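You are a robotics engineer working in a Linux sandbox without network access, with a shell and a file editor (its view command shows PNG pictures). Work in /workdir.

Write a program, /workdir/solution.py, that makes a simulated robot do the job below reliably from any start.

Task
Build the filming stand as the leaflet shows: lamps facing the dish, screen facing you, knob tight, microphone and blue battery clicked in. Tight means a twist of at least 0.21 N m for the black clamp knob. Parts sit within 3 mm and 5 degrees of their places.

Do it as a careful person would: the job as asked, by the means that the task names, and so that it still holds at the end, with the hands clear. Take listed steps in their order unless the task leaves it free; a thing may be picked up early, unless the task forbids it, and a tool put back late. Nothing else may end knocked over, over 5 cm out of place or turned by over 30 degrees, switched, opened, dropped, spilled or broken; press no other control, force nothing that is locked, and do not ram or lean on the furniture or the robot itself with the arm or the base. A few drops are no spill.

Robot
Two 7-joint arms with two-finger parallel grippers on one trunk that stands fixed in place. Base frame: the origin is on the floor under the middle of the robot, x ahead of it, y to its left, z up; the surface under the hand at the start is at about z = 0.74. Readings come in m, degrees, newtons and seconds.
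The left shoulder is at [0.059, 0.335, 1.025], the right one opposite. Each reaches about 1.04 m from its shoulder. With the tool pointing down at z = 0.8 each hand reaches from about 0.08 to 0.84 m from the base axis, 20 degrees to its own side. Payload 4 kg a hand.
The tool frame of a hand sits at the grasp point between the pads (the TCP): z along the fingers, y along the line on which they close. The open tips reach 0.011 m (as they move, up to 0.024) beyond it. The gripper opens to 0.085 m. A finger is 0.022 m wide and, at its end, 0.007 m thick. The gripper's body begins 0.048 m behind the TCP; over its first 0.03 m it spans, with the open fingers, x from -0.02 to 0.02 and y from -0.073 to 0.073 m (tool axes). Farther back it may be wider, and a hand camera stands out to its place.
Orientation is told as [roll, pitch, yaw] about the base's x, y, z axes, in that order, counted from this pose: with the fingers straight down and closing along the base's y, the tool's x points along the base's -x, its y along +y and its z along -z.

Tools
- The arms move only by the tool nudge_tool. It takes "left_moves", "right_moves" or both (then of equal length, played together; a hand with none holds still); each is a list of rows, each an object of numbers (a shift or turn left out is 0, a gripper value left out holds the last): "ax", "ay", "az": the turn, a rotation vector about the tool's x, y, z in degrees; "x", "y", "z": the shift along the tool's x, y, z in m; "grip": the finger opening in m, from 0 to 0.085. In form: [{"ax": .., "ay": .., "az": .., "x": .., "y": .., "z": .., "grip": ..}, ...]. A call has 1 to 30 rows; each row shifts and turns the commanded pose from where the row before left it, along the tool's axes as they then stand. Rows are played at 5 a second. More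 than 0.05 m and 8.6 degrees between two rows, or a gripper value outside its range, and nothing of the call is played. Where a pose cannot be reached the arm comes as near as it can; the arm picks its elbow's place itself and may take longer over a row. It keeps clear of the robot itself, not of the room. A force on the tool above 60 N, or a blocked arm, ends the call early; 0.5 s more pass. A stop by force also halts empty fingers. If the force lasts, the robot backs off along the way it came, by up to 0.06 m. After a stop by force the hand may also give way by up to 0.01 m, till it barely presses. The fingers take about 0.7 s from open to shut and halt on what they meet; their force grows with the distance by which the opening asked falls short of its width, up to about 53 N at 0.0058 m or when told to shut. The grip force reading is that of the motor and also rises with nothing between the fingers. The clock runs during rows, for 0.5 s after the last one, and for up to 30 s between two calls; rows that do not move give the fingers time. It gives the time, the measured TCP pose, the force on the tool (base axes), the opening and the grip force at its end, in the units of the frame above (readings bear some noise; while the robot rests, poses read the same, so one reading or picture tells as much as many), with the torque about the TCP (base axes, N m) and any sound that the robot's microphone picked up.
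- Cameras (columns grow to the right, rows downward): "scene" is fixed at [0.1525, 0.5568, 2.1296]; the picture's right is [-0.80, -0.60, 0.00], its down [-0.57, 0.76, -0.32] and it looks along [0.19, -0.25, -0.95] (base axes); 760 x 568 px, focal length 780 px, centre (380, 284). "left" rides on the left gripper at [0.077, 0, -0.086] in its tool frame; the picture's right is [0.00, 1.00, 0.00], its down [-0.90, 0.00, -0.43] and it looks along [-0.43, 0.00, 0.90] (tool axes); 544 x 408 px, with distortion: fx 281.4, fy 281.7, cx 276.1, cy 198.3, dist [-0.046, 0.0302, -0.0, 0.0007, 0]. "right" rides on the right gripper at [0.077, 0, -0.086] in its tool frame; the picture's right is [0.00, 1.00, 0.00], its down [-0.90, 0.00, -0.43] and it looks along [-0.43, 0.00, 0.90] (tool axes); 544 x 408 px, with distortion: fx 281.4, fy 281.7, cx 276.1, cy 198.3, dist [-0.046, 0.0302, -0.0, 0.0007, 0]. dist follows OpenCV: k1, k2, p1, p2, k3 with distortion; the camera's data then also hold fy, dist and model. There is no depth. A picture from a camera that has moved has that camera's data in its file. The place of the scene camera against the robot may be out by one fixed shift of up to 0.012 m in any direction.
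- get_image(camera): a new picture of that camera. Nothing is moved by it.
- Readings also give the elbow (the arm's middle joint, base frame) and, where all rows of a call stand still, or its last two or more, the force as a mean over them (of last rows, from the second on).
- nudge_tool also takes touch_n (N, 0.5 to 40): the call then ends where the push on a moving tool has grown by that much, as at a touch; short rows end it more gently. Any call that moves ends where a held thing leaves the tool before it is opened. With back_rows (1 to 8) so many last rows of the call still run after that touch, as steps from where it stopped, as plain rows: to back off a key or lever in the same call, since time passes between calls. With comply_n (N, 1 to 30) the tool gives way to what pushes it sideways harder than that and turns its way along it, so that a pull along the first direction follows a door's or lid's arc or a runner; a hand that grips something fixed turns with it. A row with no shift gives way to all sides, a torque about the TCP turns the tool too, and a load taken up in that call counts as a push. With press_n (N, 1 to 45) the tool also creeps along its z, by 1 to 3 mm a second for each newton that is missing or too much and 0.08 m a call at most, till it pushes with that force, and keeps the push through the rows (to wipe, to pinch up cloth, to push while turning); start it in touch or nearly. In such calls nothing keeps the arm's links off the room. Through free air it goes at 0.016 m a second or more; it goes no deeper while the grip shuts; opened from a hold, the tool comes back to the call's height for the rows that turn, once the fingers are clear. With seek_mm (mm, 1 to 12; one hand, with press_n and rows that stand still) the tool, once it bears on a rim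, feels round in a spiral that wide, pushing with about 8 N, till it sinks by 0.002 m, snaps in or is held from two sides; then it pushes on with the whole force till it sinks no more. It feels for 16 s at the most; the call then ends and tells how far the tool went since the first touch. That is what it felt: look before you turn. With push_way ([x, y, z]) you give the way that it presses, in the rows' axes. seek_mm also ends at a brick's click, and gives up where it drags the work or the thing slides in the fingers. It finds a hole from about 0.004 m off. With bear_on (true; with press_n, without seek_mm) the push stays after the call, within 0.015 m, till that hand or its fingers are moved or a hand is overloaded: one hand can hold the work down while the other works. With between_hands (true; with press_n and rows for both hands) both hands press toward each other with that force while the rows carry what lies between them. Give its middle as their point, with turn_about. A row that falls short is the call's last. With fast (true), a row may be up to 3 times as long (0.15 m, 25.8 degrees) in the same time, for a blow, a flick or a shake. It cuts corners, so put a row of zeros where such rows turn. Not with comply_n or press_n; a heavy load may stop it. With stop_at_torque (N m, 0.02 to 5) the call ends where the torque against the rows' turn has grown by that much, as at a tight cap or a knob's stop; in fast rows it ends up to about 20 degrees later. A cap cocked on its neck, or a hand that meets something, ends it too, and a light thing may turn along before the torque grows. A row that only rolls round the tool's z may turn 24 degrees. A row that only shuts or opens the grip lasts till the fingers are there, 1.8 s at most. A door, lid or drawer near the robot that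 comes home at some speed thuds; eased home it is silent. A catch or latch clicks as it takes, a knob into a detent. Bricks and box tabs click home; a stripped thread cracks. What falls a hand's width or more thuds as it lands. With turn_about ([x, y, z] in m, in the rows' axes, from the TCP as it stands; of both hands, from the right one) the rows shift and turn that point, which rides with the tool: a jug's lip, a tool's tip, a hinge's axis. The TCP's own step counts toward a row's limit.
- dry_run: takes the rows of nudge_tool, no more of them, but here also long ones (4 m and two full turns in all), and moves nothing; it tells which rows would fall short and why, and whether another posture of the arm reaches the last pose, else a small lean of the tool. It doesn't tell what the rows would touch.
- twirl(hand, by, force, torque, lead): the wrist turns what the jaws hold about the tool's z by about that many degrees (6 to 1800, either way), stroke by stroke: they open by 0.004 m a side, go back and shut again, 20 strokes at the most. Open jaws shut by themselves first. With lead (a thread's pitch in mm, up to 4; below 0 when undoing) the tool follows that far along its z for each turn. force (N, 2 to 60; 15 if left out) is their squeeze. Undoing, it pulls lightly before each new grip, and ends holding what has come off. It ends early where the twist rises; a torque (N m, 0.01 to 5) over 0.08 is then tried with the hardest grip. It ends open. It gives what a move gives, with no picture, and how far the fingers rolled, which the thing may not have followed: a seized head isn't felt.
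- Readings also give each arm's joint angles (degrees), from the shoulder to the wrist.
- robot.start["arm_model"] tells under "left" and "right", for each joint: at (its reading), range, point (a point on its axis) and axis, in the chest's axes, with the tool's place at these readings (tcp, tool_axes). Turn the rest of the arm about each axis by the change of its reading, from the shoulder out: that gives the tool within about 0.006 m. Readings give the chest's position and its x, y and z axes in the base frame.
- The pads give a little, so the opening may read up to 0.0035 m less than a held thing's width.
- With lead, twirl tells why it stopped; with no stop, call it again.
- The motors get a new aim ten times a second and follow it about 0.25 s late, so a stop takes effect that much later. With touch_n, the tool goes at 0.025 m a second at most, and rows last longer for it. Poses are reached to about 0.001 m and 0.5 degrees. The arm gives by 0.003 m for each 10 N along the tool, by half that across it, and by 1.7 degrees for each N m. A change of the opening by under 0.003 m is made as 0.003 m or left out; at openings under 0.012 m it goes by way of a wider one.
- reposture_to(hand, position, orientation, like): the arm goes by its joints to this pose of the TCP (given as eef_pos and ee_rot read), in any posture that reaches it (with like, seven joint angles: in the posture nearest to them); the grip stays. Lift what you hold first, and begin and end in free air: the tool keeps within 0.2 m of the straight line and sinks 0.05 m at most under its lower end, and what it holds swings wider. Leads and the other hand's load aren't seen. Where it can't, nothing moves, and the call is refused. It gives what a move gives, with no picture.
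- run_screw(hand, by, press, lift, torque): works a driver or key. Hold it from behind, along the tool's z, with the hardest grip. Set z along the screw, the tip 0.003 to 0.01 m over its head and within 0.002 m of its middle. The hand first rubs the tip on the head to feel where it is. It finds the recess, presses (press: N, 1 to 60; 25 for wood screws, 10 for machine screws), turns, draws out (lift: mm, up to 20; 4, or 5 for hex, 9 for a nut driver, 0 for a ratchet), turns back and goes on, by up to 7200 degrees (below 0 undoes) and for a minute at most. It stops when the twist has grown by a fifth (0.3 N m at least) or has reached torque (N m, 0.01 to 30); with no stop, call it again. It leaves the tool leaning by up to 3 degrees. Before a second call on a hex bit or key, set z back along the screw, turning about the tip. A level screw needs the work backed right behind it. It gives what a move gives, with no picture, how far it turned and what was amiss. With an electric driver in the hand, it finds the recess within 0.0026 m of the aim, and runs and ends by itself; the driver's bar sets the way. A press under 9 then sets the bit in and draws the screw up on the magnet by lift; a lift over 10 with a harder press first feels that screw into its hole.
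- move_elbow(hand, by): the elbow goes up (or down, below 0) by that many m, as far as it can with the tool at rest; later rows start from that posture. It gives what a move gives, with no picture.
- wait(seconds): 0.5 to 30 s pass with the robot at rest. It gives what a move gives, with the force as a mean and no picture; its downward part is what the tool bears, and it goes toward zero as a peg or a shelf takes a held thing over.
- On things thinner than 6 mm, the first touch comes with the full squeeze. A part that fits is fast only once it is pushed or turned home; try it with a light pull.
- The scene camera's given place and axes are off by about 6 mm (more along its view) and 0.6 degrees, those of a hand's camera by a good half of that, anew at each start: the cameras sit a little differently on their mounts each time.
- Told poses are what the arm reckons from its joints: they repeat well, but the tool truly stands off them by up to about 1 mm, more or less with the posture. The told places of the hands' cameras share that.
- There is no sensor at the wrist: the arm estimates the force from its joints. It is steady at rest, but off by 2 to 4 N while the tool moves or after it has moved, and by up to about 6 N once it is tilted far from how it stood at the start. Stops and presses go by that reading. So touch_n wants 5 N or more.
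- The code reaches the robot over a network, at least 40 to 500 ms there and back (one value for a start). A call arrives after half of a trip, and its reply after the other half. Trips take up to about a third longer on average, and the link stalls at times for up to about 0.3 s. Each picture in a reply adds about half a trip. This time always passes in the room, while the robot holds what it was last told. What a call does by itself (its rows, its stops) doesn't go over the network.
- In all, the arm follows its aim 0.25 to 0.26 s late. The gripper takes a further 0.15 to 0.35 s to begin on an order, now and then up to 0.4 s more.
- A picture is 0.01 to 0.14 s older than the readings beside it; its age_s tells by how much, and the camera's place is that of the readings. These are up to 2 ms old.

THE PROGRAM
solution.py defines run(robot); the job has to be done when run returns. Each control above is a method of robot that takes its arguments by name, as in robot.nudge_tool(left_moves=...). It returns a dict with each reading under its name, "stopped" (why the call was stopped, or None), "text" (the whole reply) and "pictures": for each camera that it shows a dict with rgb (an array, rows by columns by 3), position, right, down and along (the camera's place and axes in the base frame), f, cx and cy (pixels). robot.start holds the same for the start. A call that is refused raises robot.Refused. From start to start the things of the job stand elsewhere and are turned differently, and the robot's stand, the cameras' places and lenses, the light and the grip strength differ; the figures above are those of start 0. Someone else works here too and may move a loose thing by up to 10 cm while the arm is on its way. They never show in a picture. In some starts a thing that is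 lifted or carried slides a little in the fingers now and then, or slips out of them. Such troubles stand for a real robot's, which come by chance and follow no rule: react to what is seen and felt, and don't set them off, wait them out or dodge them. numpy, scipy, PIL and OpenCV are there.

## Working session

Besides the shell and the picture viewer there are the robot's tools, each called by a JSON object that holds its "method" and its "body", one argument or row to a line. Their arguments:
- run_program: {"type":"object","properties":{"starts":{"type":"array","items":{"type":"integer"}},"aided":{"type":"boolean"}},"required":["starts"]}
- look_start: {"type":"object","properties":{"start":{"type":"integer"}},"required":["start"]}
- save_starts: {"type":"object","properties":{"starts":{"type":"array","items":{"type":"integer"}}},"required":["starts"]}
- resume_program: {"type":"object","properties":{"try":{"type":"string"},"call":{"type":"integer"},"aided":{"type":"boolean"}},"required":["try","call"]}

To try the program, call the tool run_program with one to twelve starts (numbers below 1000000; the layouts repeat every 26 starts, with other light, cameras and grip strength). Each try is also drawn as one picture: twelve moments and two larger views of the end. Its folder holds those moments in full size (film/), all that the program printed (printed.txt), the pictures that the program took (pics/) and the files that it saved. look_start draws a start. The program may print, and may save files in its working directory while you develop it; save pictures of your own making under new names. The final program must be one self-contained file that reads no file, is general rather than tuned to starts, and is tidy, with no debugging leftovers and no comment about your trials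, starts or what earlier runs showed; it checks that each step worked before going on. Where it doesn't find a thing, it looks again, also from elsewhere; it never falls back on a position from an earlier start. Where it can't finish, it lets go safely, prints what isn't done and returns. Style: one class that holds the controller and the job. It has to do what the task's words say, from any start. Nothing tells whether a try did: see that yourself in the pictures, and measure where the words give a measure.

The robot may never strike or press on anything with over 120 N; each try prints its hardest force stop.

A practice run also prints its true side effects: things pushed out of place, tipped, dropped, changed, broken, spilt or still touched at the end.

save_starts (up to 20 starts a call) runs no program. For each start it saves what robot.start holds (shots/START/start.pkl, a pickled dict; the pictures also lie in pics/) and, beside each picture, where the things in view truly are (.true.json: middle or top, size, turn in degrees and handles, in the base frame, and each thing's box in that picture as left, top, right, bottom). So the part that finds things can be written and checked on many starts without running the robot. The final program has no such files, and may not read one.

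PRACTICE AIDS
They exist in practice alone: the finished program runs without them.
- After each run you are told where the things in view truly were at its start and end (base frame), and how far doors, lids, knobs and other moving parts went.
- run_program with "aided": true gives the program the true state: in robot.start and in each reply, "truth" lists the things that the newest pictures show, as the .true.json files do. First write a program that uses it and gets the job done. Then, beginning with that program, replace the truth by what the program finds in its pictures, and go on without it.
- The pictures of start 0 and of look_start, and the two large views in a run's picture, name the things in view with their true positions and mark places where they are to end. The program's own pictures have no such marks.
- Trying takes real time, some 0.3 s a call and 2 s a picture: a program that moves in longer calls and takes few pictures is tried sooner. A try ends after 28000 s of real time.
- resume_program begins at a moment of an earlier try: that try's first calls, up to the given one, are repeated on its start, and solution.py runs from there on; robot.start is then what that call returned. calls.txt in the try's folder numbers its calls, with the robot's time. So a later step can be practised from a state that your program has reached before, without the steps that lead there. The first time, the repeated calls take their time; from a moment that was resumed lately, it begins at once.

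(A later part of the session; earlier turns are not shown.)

```bash
cd /workdir && sed -n 1,330p src/e_job.py
```

```text
# ---------------------------------------------------------------------------------------------
# The job.
# ---------------------------------------------------------------------------------------------

def leaflet_step(name, kind, host, seat, depth, clicks=False, press=(0, 0)):
    """A part's seat in its host, how deep it goes in and where on its top it is pushed home (millimetres)."""
    top = SHAPES[kind].corners[:, 2].max()
    return Record(name=name, kind=kind, host=host, seat=seat, depth=depth * MM, clicks=clicks,
                  press=np.array([press[0] * MM, press[1] * MM, top]))


STEPS = [
    leaflet_step('reflector card', 'card', 'base', at(0, 26, 15), 14),
    leaflet_step('dish', 'dish', 'base', at(0, -30, 15), 4),
    leaflet_step('monitor', 'monitor', 'base', at(-78, 72, 15), 20),
    leaflet_step('power bank', 'power bank', 'base', at(78, 72, 15), 20),
    leaflet_step('left stalk', 'stalk', 'base', at(-100, -30, 15), 25),
    leaflet_step('right stalk', 'stalk', 'base', at(100, -30, 15), 25),
    leaflet_step('left lamp', 'head', 'left stalk', at(3, 0, 70, 90), 20),
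    leaflet_step('right lamp', 'head', 'right stalk', at(-3, 0, 70, -90), 20),
    leaflet_step('left diffuser', 'diffuser', 'left lamp', at(0, -12.65, 4.5), 45.5),
    leaflet_step('right diffuser', 'diffuser', 'right lamp', at(0, -12.65, 4.5), 45.5),
    leaflet_step('left lamp battery', 'yellow battery', 'left lamp', at(0, 5, 28), 22),
    leaflet_step('right lamp battery', 'yellow battery', 'right lamp', at(0, 5, 28), 22),
    leaflet_step('column', 'column', 'base', at(0, 70, 15), 50),
    leaflet_step('boom', 'boom', 'column', at(0, -32.5, 146), 24, press=(0, 50)),
    leaflet_step('knob', 'knob', 'boom', at(0, 32.5, 32), 8),
    leaflet_step('microphone', 'microphone', 'boom', at(0, 80.3, 18), 14, clicks=True),
    leaflet_step('camera', 'camera', 'boom', at(0, -67.5, 4), 15),
    leaflet_step('windshield', 'windshield', 'microphone', at(0, 0, 35), 25),
    leaflet_step('blue battery', 'blue battery', 'camera', at(0, 0, 28), 19, clicks=True),
]
TRAYS = ('grey tray', 'beige tray')
HOLDERS = [('card', 'grey tray', at(-75, 35, 10)), ('monitor', 'grey tray', at(80, 35, 10)),
           ('column', 'grey tray', at(-105, 115, 10)), ('stalk', 'grey tray', at(-20, 115, 10)),
           ('stalk', 'grey tray', at(40, 115, 10)), ('diffuser', 'beige tray', at(-100, 110, 10)),
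           ('diffuser', 'beige tray', at(-10, 110, 10))]
SEARCH_ORDER = ['boom', 'dish', 'windshield', 'yellow battery', 'blue battery', 'monitor', 'head', 'camera',
                'microphone', 'knob', 'card', 'power bank', 'diffuser', 'column', 'stalk']
DARK_KINDS = ('head', 'camera', 'microphone', 'knob')  # these may be taken for one another
KNOB_PITCH, KNOB_TWIST = 1.25, 0.36
FACING_YAW = -90
BASE_LIFT = 0.02
HEAVIEST = 7  # newtons: a part's weight with the error of the force reading
GIVE = 0.3 * MM  # of the arm along the tool, for each newton

HANDS = ('left', 'right')
OTHER = {'left': 'right', 'right': 'left'}
SIDE = {'left': 1, 'right': -1}
EASY_POSTURES = {'left': [-38, 15, 0, 81, 0, 84, 126], 'right': [-22, 9, 0, 88, 0, 83, 118]}
ROOM = box_set([as_box(block(1100, 2400, 0, TABLE / MM, 750)),  # the table, then the robot's trunk and its mast
                as_box(block(500, 1100, 0, 880, -80)), as_box(block(90, 90, 0, 2000, -110))])
WALL = box_set([as_box(block(2000, 200, 0, 2000, 500, -900))])  # counted from the middle of the work
FLAT = spreads(0.05, 4, 4, 0.2)
LEANING = spreads(1, 4, 4, 0.6)
SEATED = spreads(0.8, 1.5, 1.5, 0.3)


class StandBuilder:
    """Drives the robot, keeps track of where everything is, and works through the leaflet."""

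    def __init__(self, robot):
        self.robot, self.readings = robot, dict(robot.start)
        chest = pose(np.transpose(robot.start['chest axes']), robot.start['chest position'])
        self.arms = {hand: make_arm(robot.start['arm_model'][hand], chest) for hand in HANDS}
        self.tools = {hand: self.read_tool(hand) for hand in HANDS}
        self.told_mounts = {hand: [] for hand in HANDS}
        self.corrections = {hand: np.eye(4) for hand in HANDS}
        self.tried = {hand: [] for hand in HANDS}
        self.furniture, self.parts, self.built, self.held = {}, [], {}, {}
        self.unseen = box_set([as_box(block(900, 2000, 0, 975, 700))])
        self.edge, self.middle, self.clicked = None, 0.1, False

    # ----- The robot's state ------------------------------------------------------------------

    def read_tool(self, hand):
        roll, pitch, yaw = self.readings[f'{hand}_ee_rot']
        return pose(tool_rotation(yaw, pitch, roll), self.readings[f'{hand}_eef_pos'])

    def set_tool(self, hand, tool):
        self.tools[hand] = tool
        if hand in self.held:
            self.held[hand].pose = tool @ inverse(self.held[hand].grasp.pose)

    def joints(self, hand):
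        return np.array(self.readings[f'{hand}_joint angles'], float)

    def opening(self, hand):
        return float(np.clip(self.readings[f'{hand}_width'], 0, OPEN))

    def call(self, control, **arguments):
        try:
            reply = getattr(self.robot, control)(**arguments)
        except self.robot.Refused as refusal:
            raise RuntimeError(f'{control} was refused: {refusal}') from refusal
        self.readings.update(reply)
        self.clicked |= any(sound in str(reply.get('heard')) for sound in ('click', 'snap'))
        for hand in HANDS:
            self.set_tool(hand, self.read_tool(hand))
        return reply

    def spans(self, hand, grasp):
        """Whether the fingers squeeze and stand as they do in this grasp."""
        least = 0 if grasp.shut else max(0.3 * grasp.width, grasp.width - 0.007)
        return self.opening(hand) > least and self.readings[f'{hand}_grasp_force'] > 1.5

    def check_hold(self, hand):
        """Raises if the hand should hold a part and its fingers have shut further than that allows."""
        part = self.held.get(hand)
        if part and not self.spans(hand, part.grasp):
            part.doubtful, part.grasp.width = True, max(self.opening(hand), 0.005)
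            if self.spans(hand, part.grasp):
                raise RuntimeError(f'the {part.kind} has turned in the {hand} hand')
            del self.held[hand]
            raise RuntimeError(f'the {part.kind} slipped out of the {hand} hand')

    # ----- What stands where --------------------------------------------------------------------

    def things(self, *without):
        everything = [*self.furniture.values(), *self.parts]
        return [thing for thing in everything if thing.pose is not None and not any(thing is other for other in without)]

    def known(self, *without):
        return [(thing.shape, thing.pose) for thing in self.things(*without)]

    def scenery(self, *without):
        """The boxes of the ground (table and plates) and of everything that stands on it."""
        ground, others = [ROOM], [self.unseen, placed(WALL, pose(position=self.middle * EY))]
        for thing in self.things(*without):
            boxes = placed(thing.shape.hull, thing.pose)
            plates = int(thing.shape.floor > 0)
            ground.append(some(boxes, slice(plates)))
            others.append(some(boxes, slice(plates, None)))
        return joined(ground), joined(others)

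    def arm_boxes(self, hand):
        return arm_boxes(self.arms[hand], self.joints(hand), self.tools[hand], self.opening(hand))

    def obstacles(self, hand):
        return joined([*self.scenery(self.held.get(hand)), self.arm_boxes(OTHER[hand])])

    def body(self, hand):
        """The boxes of the hand and of what it holds, in the tool frame."""
        part = self.held.get(hand)
        return loaded_hand(part.shape, part.grasp) if part else hand_boxes(self.opening(hand))

    def add_part(self, kind, t):
        self.parts.append(Record(kind=kind, shape=SHAPES[kind], pose=t, doubtful=t is None, grasp=None, jammed=False, keyed=False))
        return self.parts[-1]

    def is_loose(self, part):
        return not any(part is other for other in [*self.built.values(), *self.held.values()])

    def move_stand(self, name, t):
        """Notes a new pose for a built part; whatever is built on it goes along."""
        change = t @ inverse(self.built[name].pose)
        for step in STEPS:
            if step.host == name and step.name in self.built:
                self.move_stand(step.name, change @ self.built[step.name].pose)
        self.built[name].pose = t

    # ----- Moving -----------------------------------------------------------------------------

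    def play_together(self, rows, **options):
        """Plays equally many rows for each of some hands and tells why they were stopped, if they were."""
        stopped = None
        for first in range(0, max(map(len, rows.values()), default=0), 30):
            if not stopped:
                stopped = self.call('nudge_tool', **{f'{hand}_moves': rows[hand][first:first + 30] for hand in rows}, **options)['stopped']
        return stopped

    def play(self, hand, rows, **options):
        stopped = self.play_together({hand: rows}, **options)
        self.check_hold(hand)
        return stopped

    def shift_to(self, hand, goal, step=0.02, opening=None):
        """A short straight move through free air; a hand that starts from a push may need a second go."""
        rows = [] if opening is None else [{'grip': opening}]
        for _ in range(2):
            stopped = self.play(hand, rows + rows_along(self.tools[hand], straight_way(self.tools[hand], goal, step, 6)) + [{}])
            short = np.linalg.norm(goal[:3, 3] - self.tools[hand][:3, 3])
            if stopped or short < 0.004:
                break
        if stopped or short > 0.008:
            raise RuntimeError(f'the {hand} hand did not arrive: {stopped or "it fell short"}')

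    def feel_to(self, hand, goal, force=8):
        """A slow straight move that ends at a touch; tells by how much it fell short."""
        self.play(hand, rows_along(self.tools[hand], straight_way(self.tools[hand], goal, 0.004, 1.5)), touch_n=force)
        return np.linalg.norm(goal[:3, 3] - self.tools[hand][:3, 3])

    def grip(self, hand, opening):
        self.call('nudge_tool', **{f'{hand}_moves': [{'grip': opening}, {}]})

    def let_go(self, hand):
        part = self.held.pop(hand)
        self.grip(hand, best_opening(part.grasp.width, self.tools[hand], *self.scenery(part)))

    def rise(self, hand, least=0.03):
        """Goes straight up until the hand and its load are clear of everything."""
        goal = cleared(self.body(hand), self.tools[hand], joined(self.scenery(self.held.get(hand))), least)
        self.shift_to(hand, goal, 0.012 if hand in self.held else 0.025)

    def route(self, hand, goals, margins=(0.02,)):
        """A route to the first of the goals that has one, with the widest of the margins that allows one; or None."""
        task = self.body(hand), self.obstacles(hand)
        routes = (plan_route(self.arms[hand], self.joints(hand), self.tools[hand], goal, *task, margin) for margin in margins for goal in goals)
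        return next(filter(None, routes), None)

    def way_out(self, hand):
        """A route to the resting pose, or else to some pose high at the arm's own side; or None."""
        rest, now = self.rest_pose(hand), self.tools[hand][:3, :3]
        goals = [pose(r, rest[:3, 3] + shift) for shift in (0, (0.1, -0.2 * SIDE[hand], 0.03))
                 for r in (rest[:3, :3], swing(now[:, 2], -EZ) @ now, now)]
        return self.route(hand, goals, (0.02, 0.012, 0.007))

    def rest_joints(self, hand):
        arm, easy = self.arms[hand], np.array(EASY_POSTURES[hand], float)
        return followed(arm, easy, straight_way(forward(arm, easy[None])[0][0], self.rest_pose(hand)))[-1]

    def resting_boxes(self, hand):
        return arm_boxes(self.arms[hand], self.rest_joints(hand), self.rest_pose(hand), OPEN)

    def route_from_rest(self, hand, goal, body, obstacles, margin=0.02):
        """The route that the arm would take from its resting posture, or None."""
        return plan_route(self.arms[hand], self.rest_joints(hand), self.rest_pose(hand), goal, body, obstacles, margin)

    def follow(self, hand, route):
        loaded = hand in self.held
        pace, rows = (0.04, 8.2) if loaded else (0.07, 17), []
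        for start, end, long_way in route.legs:
            if np.abs(start - end).max() > 1e-6:
                rows += rows_along(start, straight_way(start, end, *pace, long_way)) + [{}]
        stopped = self.play(hand, rows + [{}], fast=not loaded)
        miss = inverse(route.legs[-1][1]) @ self.tools[hand]
        if stopped or np.linalg.norm(miss[:3, 3]) > 0.012 or angle_of(miss) > 6:
            raise RuntimeError(f'the {hand} hand did not arrive: {stopped or "it fell short"}')

    def raise_elbow(self, hand):
        if elbow_swivel(self.arms[hand], self.joints(hand)) > 28:
            self.call('move_elbow', hand=hand, by=0.3)

    def travel(self, hand, goal):
        """Takes the hand to a pose clear of things, by way of its resting posture if need be."""
        route = self.route(hand, [goal], (0.02, 0.015))
        if route is None:
            self.unwind(hand)
            route = self.route(hand, [goal], (0.02, 0.015, 0.012))
        if route is None:
            raise RuntimeError(f'there is no way for the {hand} hand')
        self.follow(hand, route)
        self.raise_elbow(hand)

    def unwind(self, hand):
        """Brings the arm back to an easy posture at its side."""
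        route, arm = self.way_out(hand), self.arms[hand]
        if route:
            self.follow(hand, route)
        else:
            self.shift_to(hand, shifted(self.tools[hand], max(1.1 - self.tools[hand][2, 3], 0) * EZ), 0.03)
        way = joint_way(arm, self.joints(hand), self.rest_joints(hand), self.body(hand), self.obstacles(hand))
        if way is None:
            raise RuntimeError(f'the {hand} arm has no room to unwind')
        for joints, tool in zip(way, forward(arm, way)[0]):
            angles = Rotation.from_matrix(tool[:3, :3] @ DOWN).as_euler('xyz', degrees=True)
            self.call('reposture_to', hand=hand, position=tool[:3, 3].tolist(), orientation=angles.tolist(), like=joints.tolist())
            self.check_hold(hand)

    def rest_pose(self, hand):
        return pose(tool_rotation(90 * SIDE[hand]), (0.41, self.middle + 0.53 * SIDE[hand], 1.07))

    def rest(self, hand):
        if np.linalg.norm(self.tools[hand][:3, 3] - self.rest_pose(hand)[:3, 3]) > 0.03:
            self.travel(hand, self.rest_pose(hand))
        if np.abs(self.joints(hand) - self.rest_joints(hand)).max() > 70:
            self.unwind(hand)

    def freest_first(self):
        """The hands in the order in which they can leave: an empty one first, and one that the other doesn't hem in."""
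        return sorted(HANDS, key=lambda hand: (self.way_out(hand) is None, hand in self.held))

    # ----- Looking ----------------------------------------------------------------------------

    def view_of(self, hand, picture):
        told = camera_pose(picture)
        self.told_mounts[hand].append(inverse(self.read_tool(hand)) @ told)
        mount = np.median(self.told_mounts[hand], 0)
        self.set_tool(hand, told @ inverse(pose(Rotation.from_matrix(mount[:3, :3]).as_matrix(), mount[:3, 3])))
        fingers = placed(joined([finger_boxes(self.opening(hand)), link_boxes(self.opening(hand))]), self.tools[hand])
        return make_view(picture, hand, self.tools[hand], joined([fingers, self.arm_boxes(OTHER[hand])]), self.corrections[hand])

    def look(self, hand):
        return self.view_of(hand, self.robot.get_image(camera=hand)['pictures'][hand])

    def look_at(self, hand, target, distance, sights=(-EZ,), yaw=None):
        """A list with a view of a point, taken roughly along one of the sights; empty if there is no way to take one."""
        if self.opening(hand) < OPEN - 0.005:
            self.grip(hand, OPEN)
        arm, body, obstacles = self.arms[hand], hand_boxes(OPEN), self.obstacles(hand)
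        tools = np.concatenate([viewpoints(target, distance * more) for more in (1, 1.25)])
        like = self.tools[hand][:3, :3] if yaw is None else tool_rotation(yaw, -10)
        ways = tools[:, :3, :3] @ SIGHT
        costs = (0.7 * strain(arm, tools) + (np.min([angle_between(ways, sight) for sight in sights], 0) / 14) ** 2
                 + (angle_of(like.T @ tools[:, :3, :3]) / (70 if yaw is None else 20)) ** 2
                 + 2 * (np.arange(len(tools)) >= len(STANCES)))
        if yaw is None:
            costs += 8 * boxes_hide(obstacles, target - distance * ways, target - 0.03 * ways, -2 * MM)
        order = cheapest(costs, 500)
        order = order[box_gaps(body, tools[order], obstacles) > 0.021]
        for tool in best_distinct(ANY_TOOL, tools[order], -costs[order], 0.04, 12):
            route = self.route(hand, [tool])
            if route and (not self.held or plan_route(arm, route.joints, tool, self.rest_pose(hand), body, obstacles)):
                self.follow(hand, route)
                if not self.held:  # else the arm keeps the posture for which its way back is known
                    self.raise_elbow(hand)
                return [self.look(hand)]
        return []

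    def look_round(self, target, distance, count=3, slant=28):
        """Views of a point from several sides, by the hand on its side."""
        hand = 'left' if target[1] > 0.02 else 'right'
        self.rest(OTHER[hand])
        ways = turn(EZ, CHANCE.uniform(-20, 20) + (np.arange(count) - (count - 1) / 2) * 270 / count) @ turn(EY, -slant) @ -EZ
        return [view for way in ways for view in self.look_at(hand, target, distance, [way])]

    def survey(self, offset=0):
        """Views of both trays, of the table round them and of the base."""
```

{"method": "resume_program", "body": {
  "try": "039_start157",
  "call": 63
}}

```text
start 157: the program ran to its end; ended at 184 s after 38 calls; force stops 0; side effects: none; picture: runs/042_start157/film.png
truly, at the start (base frame, m): camera stand base middle [0.433, 0.077, 0.772], turned 7.0 degrees; small tasting dish middle [0.347, 0.257, 0.763], turned 82.0 degrees; white reflector card middle [0.519, 0.468, 0.79], turned -94.0 degrees; blue monitor middle [0.508, 0.314, 0.807], turned -94.0 degrees; white power bank middle [0.681, 0.346, 0.75], turned 89.0 degrees; square column middle [0.6, 0.493, 0.843], turned -94.0 degrees; red boom middle [0.437, 0.429, 0.766], turned -175.0 degrees; small black camera middle [0.442, -0.183, 0.773], turned 171.0 degrees; orange windshield middle [0.504, -0.41, 0.762], turned 34.0 degrees; lamp stalk middle [0.595, 0.408, 0.795], turned -94.0 degrees; grey lamp head middle [0.33, -0.17, 0.775], turned -5.0 degrees; yellow lamp battery middle [0.479, -0.048, 0.746], turned 1.0 degrees; lamp diffuser middle [0.593, -0.13, 0.781], turned -90.0 degrees; lamp stalk middle [0.591, 0.348, 0.795], turned -94.0 degrees; grey lamp head middle [0.364, -0.23,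 0.775], turned 162.0 degrees; yellow lamp battery middle [0.62, -0.193, 0.77], turned -105.0 degrees
truly, at the end (base frame, m): camera stand base middle [0.472, 0.102, 0.772], turned -90.0 degrees; small tasting dish middle [0.347, 0.257, 0.763], turned 82.0 degrees; white reflector card middle [0.519, 0.468, 0.79], turned -94.0 degrees; blue monitor middle [0.508, 0.314, 0.807], turned -94.0 degrees; white power bank middle [0.681, 0.346, 0.75], turned 89.0 degrees; square column middle [0.6, 0.493, 0.843], turned -94.0 degrees; red boom middle [0.437, 0.429, 0.766], turned -175.0 degrees; small black camera middle [0.442, -0.183, 0.773], turned 171.0 degrees; orange windshield middle [0.504, -0.41, 0.762], turned 34.0 degrees; lamp stalk middle [0.595, 0.408, 0.795], turned -94.0 degrees; grey lamp head middle [0.33, -0.17, 0.775], turned -5.0 degrees; yellow lamp battery middle [0.479, -0.048, 0.746], turned 1.0 degrees; lamp diffuser middle [0.593, -0.13, 0.781], turned -90.0 degrees; lamp stalk middle [0.591, 0.348, 0.795], turned -94.0 degrees; grey lamp head middle [0.364, -0.23, 0.775], turned 162.0 degrees; yellow lamp battery middle [0.62, -0.193, 0.77], turned -105.0 degrees

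troubles=0 calls=101 t=184 real=69 cpu=8
```

```bash
cd /workdir && sed -n 330,700p src/e_job.py
```

```text
        """Views of both trays, of the table round them and of the base."""
        views = []
        for hand, tray in zip(HANDS, (self.furniture['grey tray'], self.furniture['beige tray'])):
            self.rest(OTHER[hand])
            for k in range(4):
                yaw = SIDE[hand] * (25 + 85 * k + offset)
                for side in (-1, 1) if k < 2 else (1, -1):
                    views += self.look_at(hand, tray.pose[:3, 3] + 0.02 * EX + side * 0.14 * turn(EZ, yaw) @ EX, 0.35, yaw=yaw)
                if k < 3:
                    views += self.look_at(hand, self.built['base'].pose[:3, 3], 0.3, yaw=yaw + 20 * SIDE[hand])
        return views

    def work_area(self):
        """Two corners of the part of the table where the kit may lie."""
        trays = np.array([self.furniture[name].pose[:2, 3] for name in TRAYS])
        return np.array([self.edge, trays[:, 1].min() - 0.36]), trays.max(0) + (0.33, 0.33)

    def find_furniture(self):
        """Finds the trays, the base and the leaflet from high above, and returns the views."""
        views = [self.view_of(hand, self.robot.start['pictures'][hand]) for hand in HANDS]
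        for yaw, pitch, out in ((25, 0, 0.2), (15, -25, 0.22), (70, -10, 0.3), (25, 10, 0.4)):
            for hand in HANDS:
                wrist = pose(tool_rotation(SIDE[hand] * yaw, pitch), (0.45, 0.05 + SIDE[hand] * out, 1.42))
                self.travel(hand, wrist @ at(z=310))
                views.append(self.look(hand))
            if len(views) < 6:
                continue
            for name in ('beige tray', 'grey tray', 'base', 'leaflet'):
                if name not in self.furniture and (name != 'leaflet' or len(self.furniture) == 3):
                    middle = np.mean([thing.pose[:2, 3] for thing in self.things()] or [0], 0)
                    t = (search_leaflet(views, self.known(), middle + (0.26, 0)) if name == 'leaflet'
                         else search_board(SHAPES[name], views, self.known(), (0.3, -0.7), (0.95, 0.8)))
                    if t is not None:
                        self.furniture[name] = Record(kind=name, shape=SHAPES[name], pose=t, doubtful=False, grasp=None)
            if len(self.furniture) == 4:
                self.built['base'] = self.furniture['base']
                self.middle = np.mean([self.furniture[name].pose[1, 3] for name in TRAYS])
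                return views
        raise RuntimeError('the trays, the base and the leaflet were not all found')

    def find_everything(self):
        """Surveys the table, calibrates the cameras on the trays and the base, and finds the parts."""
        views = self.find_furniture()
        expected = [(kind, self.furniture[tray].pose @ place) for kind, tray, place in HOLDERS]
        self.unseen = joined([box_set([as_box(block(900, 2000, 0, 865, 700))])] + [placed(SHAPES[kind].hull, t) for kind, t in expected])
        views += self.survey()
        calibrate(views, [self.furniture[name] for name in ('base', 'grey tray', 'beige tray')], self.corrections, self.known()[3:])
        leaflet, middle = self.furniture['leaflet'], self.built['base'].pose[:3, 3]
        again = search_leaflet(views, self.known(leaflet), leaflet.pose[:2, 3])
        leaflet.pose = leaflet.pose if again is None else again
        self.edge = table_edge(views, (0.2, middle[1] - 0.45), (middle[0], middle[1] + 0.45))
        for kind, tray, place in HOLDERS:
            shape, t = SHAPES[kind], self.furniture[tray].pose @ place
            guesses = scattered(shape, np.array([t, t @ at(yaw=180)]), 100, 0.002, SLIDING)
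            near = best_views(views, apply(t, shape.middle), 8)
            found = best_of(shape, fits_from(shape, guesses, near, self.known(), MM, ON_TABLE, spreads(0.02, 3, 2, 0.02)))
            self.add_part(kind, found.pose if is_plausible(found) and pose_distances(shape, found.pose[None], t)[0] < 2.1 * shape.radius else None)
        for kind in SEARCH_ORDER:
            while sum(part.kind == kind for part in self.parts) < sum(step.kind == kind for step in STEPS):
                self.add_part(kind, None)
        self.find_parts([part for part in self.parts if part.pose is None], views)

    def find_parts(self, parts, views):
        """Searches the whole table for parts, those that show beyond doubt first, and looks closer at the others."""
        results = {}
        for part in parts:
            part.pose = None
        for good_enough in (is_certain, is_plausible):
            for k, part in sorted(enumerate(parts), key=lambda item: SEARCH_ORDER.index(item[1].kind)):
                if part.pose is None:
                    results[k] = self.find_in(part, views, *self.work_area(), good_enough)
        self.unseen = box_set([])
        for k, found in results.items():
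            if found and not is_settled(found):
                self.look_closer(parts[k])

    def find_in(self, part, views, low, high, good_enough=is_plausible):
        """Searches the views for a part between two corners of the table, and notes what comes of it."""
        heights = TABLE + 0.007, TABLE + 0.007 + min(1.7 * part.shape.radius, 0.09)
        found = search(part.shape, views, self.known(part), [*low, heights[0]], [*high, heights[1]], 1 if good_enough is is_certain else 2)
        found = found if found and good_enough(found) else None
        part.pose, part.doubtful = found and found.pose, not found
        return found

    def look_closer(self, part):
        """Makes sure of a part's pose from near by."""
        middle = apply(part.pose, part.shape.middle)
        views = self.look_round(middle, 0.17 + part.shape.radius, slant=33)
        if len(views) > 1:
            found = fit_at(part.shape, middle, views, self.known(part))
            again = judged(part.shape, fitted(part.shape, part.pose, views, self.known(part)), views, self.known(part))
            found = max((found, laid_flat(part.shape, again, views, self.known(part))), key=lambda result: result.evidence)
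            good = is_plausible(found) and found.edges > 0.42 and not is_buried(part.shape, found.pose, self.known(part))
            part.pose, part.doubtful = found.pose if good else None, not good

    def find_again(self, part):
        """Looks for a part that may not be where it was: first there and near there, then on the whole table."""
        if part.pose is not None:
            middle, part.doubtful = apply(part.pose, part.shape.middle), True
            views = self.look_round((middle + (*middle[:2], TABLE)) / 2, 0.3, 4, 24)
            self.see_trays(views)
            was, others = part.pose, self.known(part)
            still = judged(part.shape, fitted(part.shape, was, views, others, spreads(2, 3, 3, 2), 3), views, others)
            found = self.find_in(part, views, np.maximum(middle[:2] - 0.2, self.work_area()[0]), middle[:2] + 0.2)
            elsewhere = found is None or pose_distances(part.shape, found.pose[None], was)[0] > 2 * part.shape.radius
            if is_plausible(still) and still.edges > 0.45 and (elsewhere or still.evidence > found.evidence):
                part.pose, part.doubtful = laid_flat(part.shape, still, views, others).pose, False
            elif found and not is_settled(found):
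                self.look_closer(part)
        alike = [other for other in self.parts if other.kind in DARK_KINDS and self.is_loose(other)]
        for offset, parts in ((25, [part]), (50, alike if part.kind in DARK_KINDS else [part])):
            if part.doubtful:
                self.find_parts(parts, self.survey(offset))
        if part.doubtful:
            raise RuntimeError(f'the {part.kind} is nowhere to be seen')

    def see_held(self, hand, views):
        """Measures how the held part sits between the pads, and tells whether that is about as it was thought.

        One view can only confirm and refine the pose; it takes two to follow a part that has slid.
        """
        part, tool, alone = self.held[hand], self.tools[hand], len(views) == 1
        axes, pads = tool[:3, :3], apply(tool, 0.01 * EZ)
        freedom = np.diag([0.0, 1, 0, 1, 0, 1]) @ np.kron(np.eye(2), axes.T) @ across_sight(views, apply(part.pose, part.shape.middle))
        belief = spreads(2 if part.kind == 'dish' else 0.5, 2, 0.9 * len(views), 0.4, axes[:, [2, 0, 1]])
        found = refitted(part.shape, part.pose, views, self.known(part), belief, [0.007] if alone else [0.003, 0.007, 0.014], freedom, pads)
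        unlike = found.due > 60 and found.edges < (0.15 if part.kind == FOAM else 0.3)
        if alone and (unlike or found.moved > 0.004):
            return False
        if unlike:
            raise RuntimeError(f'the {part.kind} does not sit in the hand as it should')
        if found.edges > 0.25:
            part.pose, part.grasp.pose = found.pose, inverse(found.pose) @ tool
        return found.moved < 0.007

    def see_stand(self, view, host):
        """Measures the base, and the built part that is to take the next one."""
        for name in dict.fromkeys(('base', host)):
            thing = self.built[name]
            belief, freedom = (spreads(0.02, 1, 2, 0.02), ON_TABLE) if name == 'base' else (SEATED, np.diag([0.2, 0.2, 0.3, 1, 1, 0]))
            found = refitted(thing.shape, thing.pose, [view], self.known(thing), belief, [0.003], freedom)
            if found.edges > 0.3 and found.due > 100:
                self.move_stand(name, found.pose)
            elif found.edges < 0.2 and found.due > 500 and name == 'base':
                thing.doubtful = True
                raise RuntimeError('the base is not where it was')

    def see_trays(self, views):
        """Notes it if a tray has been shifted; the loose parts on it have gone along."""
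        for tray in (self.furniture[name] for name in TRAYS):
            others, plate = self.known(tray), placed(tray.shape.hull, tray.pose)
            found = refitted(tray.shape, tray.pose, views, others, STANDING, [0.008, 0.03], ON_TABLE)
            if found.due > 800 and found.moved > 0.002 and found.edges > judged(tray.shape, tray.pose, views, others).edges + 0.2:
                for part in self.things(*self.furniture.values()):
                    foot = [*apply(part.pose, part.shape.middle)[:2], TABLE + MM]
                    if self.is_loose(part) and boxes_hold(plate, [foot])[0]:
                        part.pose = found.pose @ inverse(tray.pose) @ part.pose
                tray.pose = found.pose

    def find_base_again(self):
        """Looks for the base where it was and round there; it may lie askew on something."""
        base = self.built['base']
        views = self.look_round(base.pose[:3, 3], 0.36, 3, 22)
        others = [(thing.shape, thing.pose) for thing in self.things() if self.is_loose(thing)]
        was, results = base.pose, []
        guesses = scattered(base.shape, on_table(was)[None], 3000, 0.05, np.diag([0, 0, 0.6, 1, 1, 0]))
        for t in (on_table(was), best_of(base.shape, fits_from(base.shape, guesses, views, others, 0.015, ON_TABLE, STANDING)).pose):
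            self.move_stand('base', t)
            flat = refitted(base.shape, t, views, self.known(base), STANDING, [0.003], ON_TABLE)
            askew = refitted(base.shape, flat.pose, views, self.known(base), FREE, [0.006], np.diag([1, 1, 0.2, 0.3, 0.3, 0.7]))
            results.append(askew if lean_of(base.shape, askew.pose) > 1 and askew.edges > flat.edges + 0.1 else flat)
        found = max(results, key=lambda result: result.edges)
        base.doubtful = found.edges < 0.25
        self.move_stand('base', was if base.doubtful else found.pose)
        self.see_trays(views)
        if base.doubtful:
            raise RuntimeError('the base was not found again')

    # ----- Planning how to take a part ------------------------------------------------------------

    def joints_after(self, hand, joints, part, grasp, tools, obstacles, loaded=False):
        """An arm's joints after it has come down on each tool pose in turn, with the part from the first on; or None."""
        arm, carrying = self.arms[hand], loaded_hand(part.shape, grasp)
        now, aside = forward(arm, joints[None])[0][0], self.resting_boxes(OTHER[hand])
        for tool in tools:
            about = obstacles if loaded else joined([obstacles, placed(part.shape.hull, tool @ inverse(grasp.pose))])
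            body = carrying if loaded else hand_boxes(OPEN)
            above, after = cleared(body, tool, about), cleared(carrying, tool, obstacles)
            down = straight_way(above, tool, 0.01)
            if box_gaps(hand_boxes(min(grasp.width + PLAY, OPEN)), down, obstacles).min() < 0.5 * MM:
                return None
            route = plan_route(arm, joints, now, above, body, joined([about, aside]))
            track = route and followed(arm, route.joints, np.concatenate([down[::3], straight_way(tool, after, 0.03)]))
            if track is None:
                return None
            joints, now, loaded = track[-1], after, True
        return joints

    def can_go(self, hand, *task):
        """Whether an arm can do that from where it is, or else from its resting posture."""
        return any(self.joints_after(hand, joints, *task) is not None for joints in (self.joints(hand), self.rest_joints(hand)))

    def can_pass(self, giver, part, first, second, poses, obstacles):
        """Whether the giver can take a part from the first pose to the second, and the other hand from there to the third."""
        start, meeting, goal = poses
        taker, arm = OTHER[giver], self.arms[giver]
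        joints = self.joints_after(giver, self.rest_joints(giver), part, first, [start @ first.pose, meeting @ first.pose], obstacles)
        track = None if joints is None else followed(arm, joints, (meeting @ first.pose)[None])
        if track is None:
            return False
        holding = [arm_boxes(arm, track[0], meeting @ first.pose, first.width), placed(part.shape.hull, meeting)]
        route = self.route_from_rest(taker, meeting @ second.pose @ STEP_BACK, hand_boxes(OPEN), joined([obstacles, *holding]), 0.023)
        track = route and followed(self.arms[taker], route.joints, (meeting @ second.pose)[None])
        return track is not None and self.joints_after(taker, track[0], part, second, [goal @ second.pose], obstacles, True) is not None

    def plan_transfer(self, part, goals, extra, usable=None, without=()):
        """How to get a part to one of the goal poses: with one hand, or by passing it to the other; or None."""
        grasps, (ground, others) = grasps_of(part.kind), self.scenery(part, *without)
        obstacles, starts = joined([ground, others]), part.pose[None]
        if part.shape.folds == ROUND:
            level = np.cross(EZ, part.pose[:3, 2]) + 1e-6 * EY
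            starts = nearest_alike(part.shape, part.pose, pose(np.stack([np.cross(level, part.pose[:3, 2]), level, part.pose[:3, 2]], 1))) @ part.shape.symmetries
        picks = grasp_options(self.arms, part.shape, grasps, starts, ground, others, 70, 45)
        if not any(np.isfinite(costs).any() for costs in picks.costs.values()):
            return None
        places = grasp_options(self.arms, part.shape, grasps, goals, ground, others, 62, 28)
        for hand in HANDS:
            picks.costs[hand] += grasps.cost[:, None] + 0.4 * (angle_of(inverse(self.tools[hand]) @ picks.tools) / 180) ** 2
            picks.costs[hand] += sum(0.7 + 3 * are_alike(picks.tools, tool, 25) for tool in self.tried[hand])
            places.costs[hand] += extra + (0 if usable is None else np.where(usable, 0, np.inf)[:, None])
        passing = None
        for _ in range(40):
            totals = {hand: picks.costs[hand].min(1) + places.costs[hand].min(1) for hand in HANDS}
            hand = min(HANDS, key=lambda h: totals[h].min())
            g = np.argmin(totals[hand])
            if totals[hand][g] > 7 and passing is None:
                passing = self.plan_passing(part, grasps, starts, goals, picks, places, obstacles) or False
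            if not np.isfinite(totals[hand][g]) or (passing and passing.cost < totals[hand][g]):
                break
            s, grasp = np.argmin(picks.costs[hand][g]), chosen(grasps, g)
            p = np.argmin(places.costs[hand][g] + 0.6 * (angle_of(inverse(starts[s]) @ goals) / 180) ** 2)
            if self.can_go(hand, part, grasp, [picks.tools[g, s], places.tools[g, p]], obstacles):
                return Record(cost=totals[hand][g], hand=hand, grasp=grasp, start=starts[s], goal=goals[p], second=None)
            failed, k = (places, p) if self.can_go(hand, part, grasp, [picks.tools[g, s]], obstacles) else (picks, s)
            failed.costs[hand][are_alike(failed.tools, failed.tools[g, k])] = np.inf
        return passing or None

    def plan_passing(self, part, grasps, starts, goals, picks, places, obstacles):
        """A plan in which one hand lifts the part and the other takes it over in the air, or None."""
        pairs = []
        for giver in HANDS:
            costs = picks.costs[giver].min(1), places.costs[OTHER[giver]].min(1) + grasps.cost
            pairs += [(cost, giver, a, b) for cost, a, b in itertools.islice(grasp_pairs(grasps, *costs, opposed, 0.004), 10)]
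        for cost, giver, a, b in sorted(pairs)[:10]:
            taker, first, second = OTHER[giver], chosen(grasps, a), chosen(grasps, b)
            s, p = np.argmin(picks.costs[giver][a]), np.argmin(places.costs[taker][b])
            for meeting in meeting_poses(self.arms, {giver: first, taker: second}, part.shape, obstacles, self.edge)[:4]:
                if self.can_pass(giver, part, first, second, (starts[s], meeting, goals[p]), obstacles):
                    return Record(cost=cost + 4, hand=giver, grasp=first, start=starts[s], goal=goals[p], second=second, meeting=meeting)
        return None

    def spare_places(self, part, most=30):
        """Poses in which the part would lie flat on a free patch of a tray, and what each costs."""
        grid = grid_between((-0.12, -0.12, 0), (0.12, 0.12, 0), (0.03, 0.03, 1)).reshape(-1, 3)
        spots = np.vstack([apply(self.furniture[name].pose, grid + SHAPES[name].floor * EZ) for name in TRAYS])
        r = turn(EZ, np.arange(0, 360, 30)) @ levelled(part.shape, part.pose)
        lying = pose(r, -((part.shape.corners - part.shape.middle) @ r[0, 2]).min() * EZ - r @ part.shape.middle)
        goals = shifted(lying, spots[:, None]).reshape(-1, 4, 4)
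        gaps = box_gaps(part.shape.hull, goals, self.scenery(part)[1], 0.05)
        middles = np.repeat(spots, len(r), 0)
        rim = np.tile(np.repeat(np.abs(grid).max(1), len(r)), 2) + 0.8 * part.shape.radius - 0.13
        costs = (((0.05 - gaps) / 0.02) ** 2 + (np.maximum(rim, 0) / 0.02) ** 2
                 + 3 * np.linalg.norm(middles - part.pose[:3, 3], axis=1) + 8 * np.maximum(self.edge + EDGE_ROOM - middles[:, 0], 0)
                 + (np.maximum(0.24 - np.abs(middles[:, 1] - self.built['base'].pose[1, 3]), 0) / 0.03) ** 2)
        best = cheapest(np.where(gaps > 0.01, costs, np.inf), most)
        return goals[best], costs[best]

    # ----- Taking, passing and putting down -------------------------------------------------------

    def shut_on(self, hand, kind, grasp):
        self.grip(hand, grasp.shut)
        if not self.spans(hand, grasp) or self.opening(hand) > grasp.width + 0.005:
            self.grip(hand, min(grasp.width + 0.016, OPEN))
            raise RuntimeError(f'the {hand} hand did not get hold of the {kind}')

    def close_on(self, hand, part, grasp):
        """Shuts the fingers on a part and notes how it is held."""
        self.shut_on(hand, part.kind, grasp)
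        short = (inverse(part.pose @ grasp.pose) @ self.tools[hand])[:3, 3] * (1, 0, 1)
        part.grasp = Record(**{**vars(grasp), 'pose': grasp.pose @ pose(position=short)})
        part.doubtful, self.held[hand] = False, part

    def reach_round(self, hand, part, grasp):
        """Looks at a part from above and comes down round it."""
        if self.opening(hand) < OPEN - 0.005:
            self.grip(hand, OPEN)
        above = cleared(hand_boxes(OPEN), part.pose @ grasp.pose, joined(self.scenery()))
        self.travel(hand, above)
        view, part.doubtful = self.look(hand), True
        belief, freedom = (FLAT, ON_TABLE) if lean_of(part.shape, part.pose) < 0.5 else (LEANING, np.diag([0.2, 0.2, 1, 1, 1, 0]))
        found = refitted(part.shape, part.pose, [view], self.known(part), belief, [0.003], freedom)
        if found.edges < 0.33 or found.colours < 0.25 or found.moved > 0.008:
            raise RuntimeError(f'the {part.kind} is not as it was')
        part.pose = found.pose
        tool = part.pose @ grasp.pose
        opening = best_opening(grasp.width, tool, *self.scenery(part))
        self.shift_to(hand, shifted(tool, (above[2, 3] - tool[2, 3]) * EZ), opening=opening)
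        if self.feel_to(hand, tool) > 0.004:
            raise RuntimeError(f'the {hand} hand met something on its way down to the {part.kind}')

    def fit_across(self, part, view):
        """A held part's pose as one view shows it, at about the distance at which it is thought to be."""
        freedom = np.diag([0.3, 0.3, 0.3, 1, 1, 1]) @ across_sight([view], apply(part.pose, part.shape.middle))
        return refitted(part.shape, part.pose, [view], self.known(part), spreads(1, 1, 0.8, 0.8), [0.002], freedom)

    def pass_over(self, giver, plan):
        """Holds the part out, and lets the other hand take it."""
        part, taker = self.held[giver], OTHER[giver]
        self.travel(giver, plan.meeting @ part.grasp.pose)
        if self.opening(taker) < OPEN - 0.005:
            self.grip(taker, OPEN)
        self.travel(taker, part.pose @ plan.second.pose @ STEP_BACK)
        own, view = self.look(giver), self.look(taker)
        if not self.see_held(giver, [own]) or self.fit_across(part, view).edges < 0.45:
            self.see_held(giver, [own, view])
        found = self.fit_across(part, view)
        if found.edges > 0.3:
            part.grasp.pose = inverse(found.pose) @ self.tools[giver]
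            part.pose = found.pose
        tool = part.pose @ plan.second.pose
        self.shift_to(taker, tool @ STEP_BACK, opening=min(plan.second.width + 0.014, OPEN))
        width = part.grasp.width
        try:
            if self.feel_to(taker, tool) > 0.004:
                raise RuntimeError(f'the {taker} hand could not reach round the {part.kind}')
            self.check_hold(giver)
            self.close_on(taker, part, plan.second)
        except RuntimeError:
            self.shift_to(taker, tool @ STEP_BACK, 0.012)
            raise
        del self.held[giver]
        self.grip(giver, min(width + 0.014, OPEN))
        self.shift_to(giver, self.tools[giver] @ STEP_BACK, 0.012)
        self.check_hold(taker)
        self.rest(giver)

    def take(self, part, plan):
        """Grips a part as planned, and returns the hand."""
        part.pose = plan.start
        self.tried[plan.hand].append(plan.start @ plan.grasp.pose)
        self.rest(OTHER[plan.hand])
        self.reach_round(plan.hand, part, plan.grasp)
        self.close_on(plan.hand, part, plan.grasp)
        return plan.hand

    def lift(self, hand):
        """Lifts what the hand has gripped, unless a first pull shows it to be far heavier than any part."""
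        part, start = self.held[hand], self.tools[hand]
        self.play(hand, rows_along(start, straight_way(start, shifted(start, 0.008 * EZ), 0.004)) + [{}])
        if self.readings[f'{hand}_wrist_force'][2] < -HEAVIEST:
            self.shift_to(hand, start, 0.004)
            self.let_go(hand)
            part.doubtful = True
            raise RuntimeError(f'the {part.kind} is held fast, or something else is in the {hand} hand')
        self.rise(hand, 0.022)

    def draw_in(self, hand):
        """Takes a held part away from the table's edge, so that it is not carried along there."""
        short = self.edge + EDGE_ROOM - apply(self.held[hand].pose, self.held[hand].shape.middle)[0]
        if short > 0.03:
            goal = cleared(self.body(hand), shifted(self.tools[hand], short * EX), self.obstacles(hand), 0)
```

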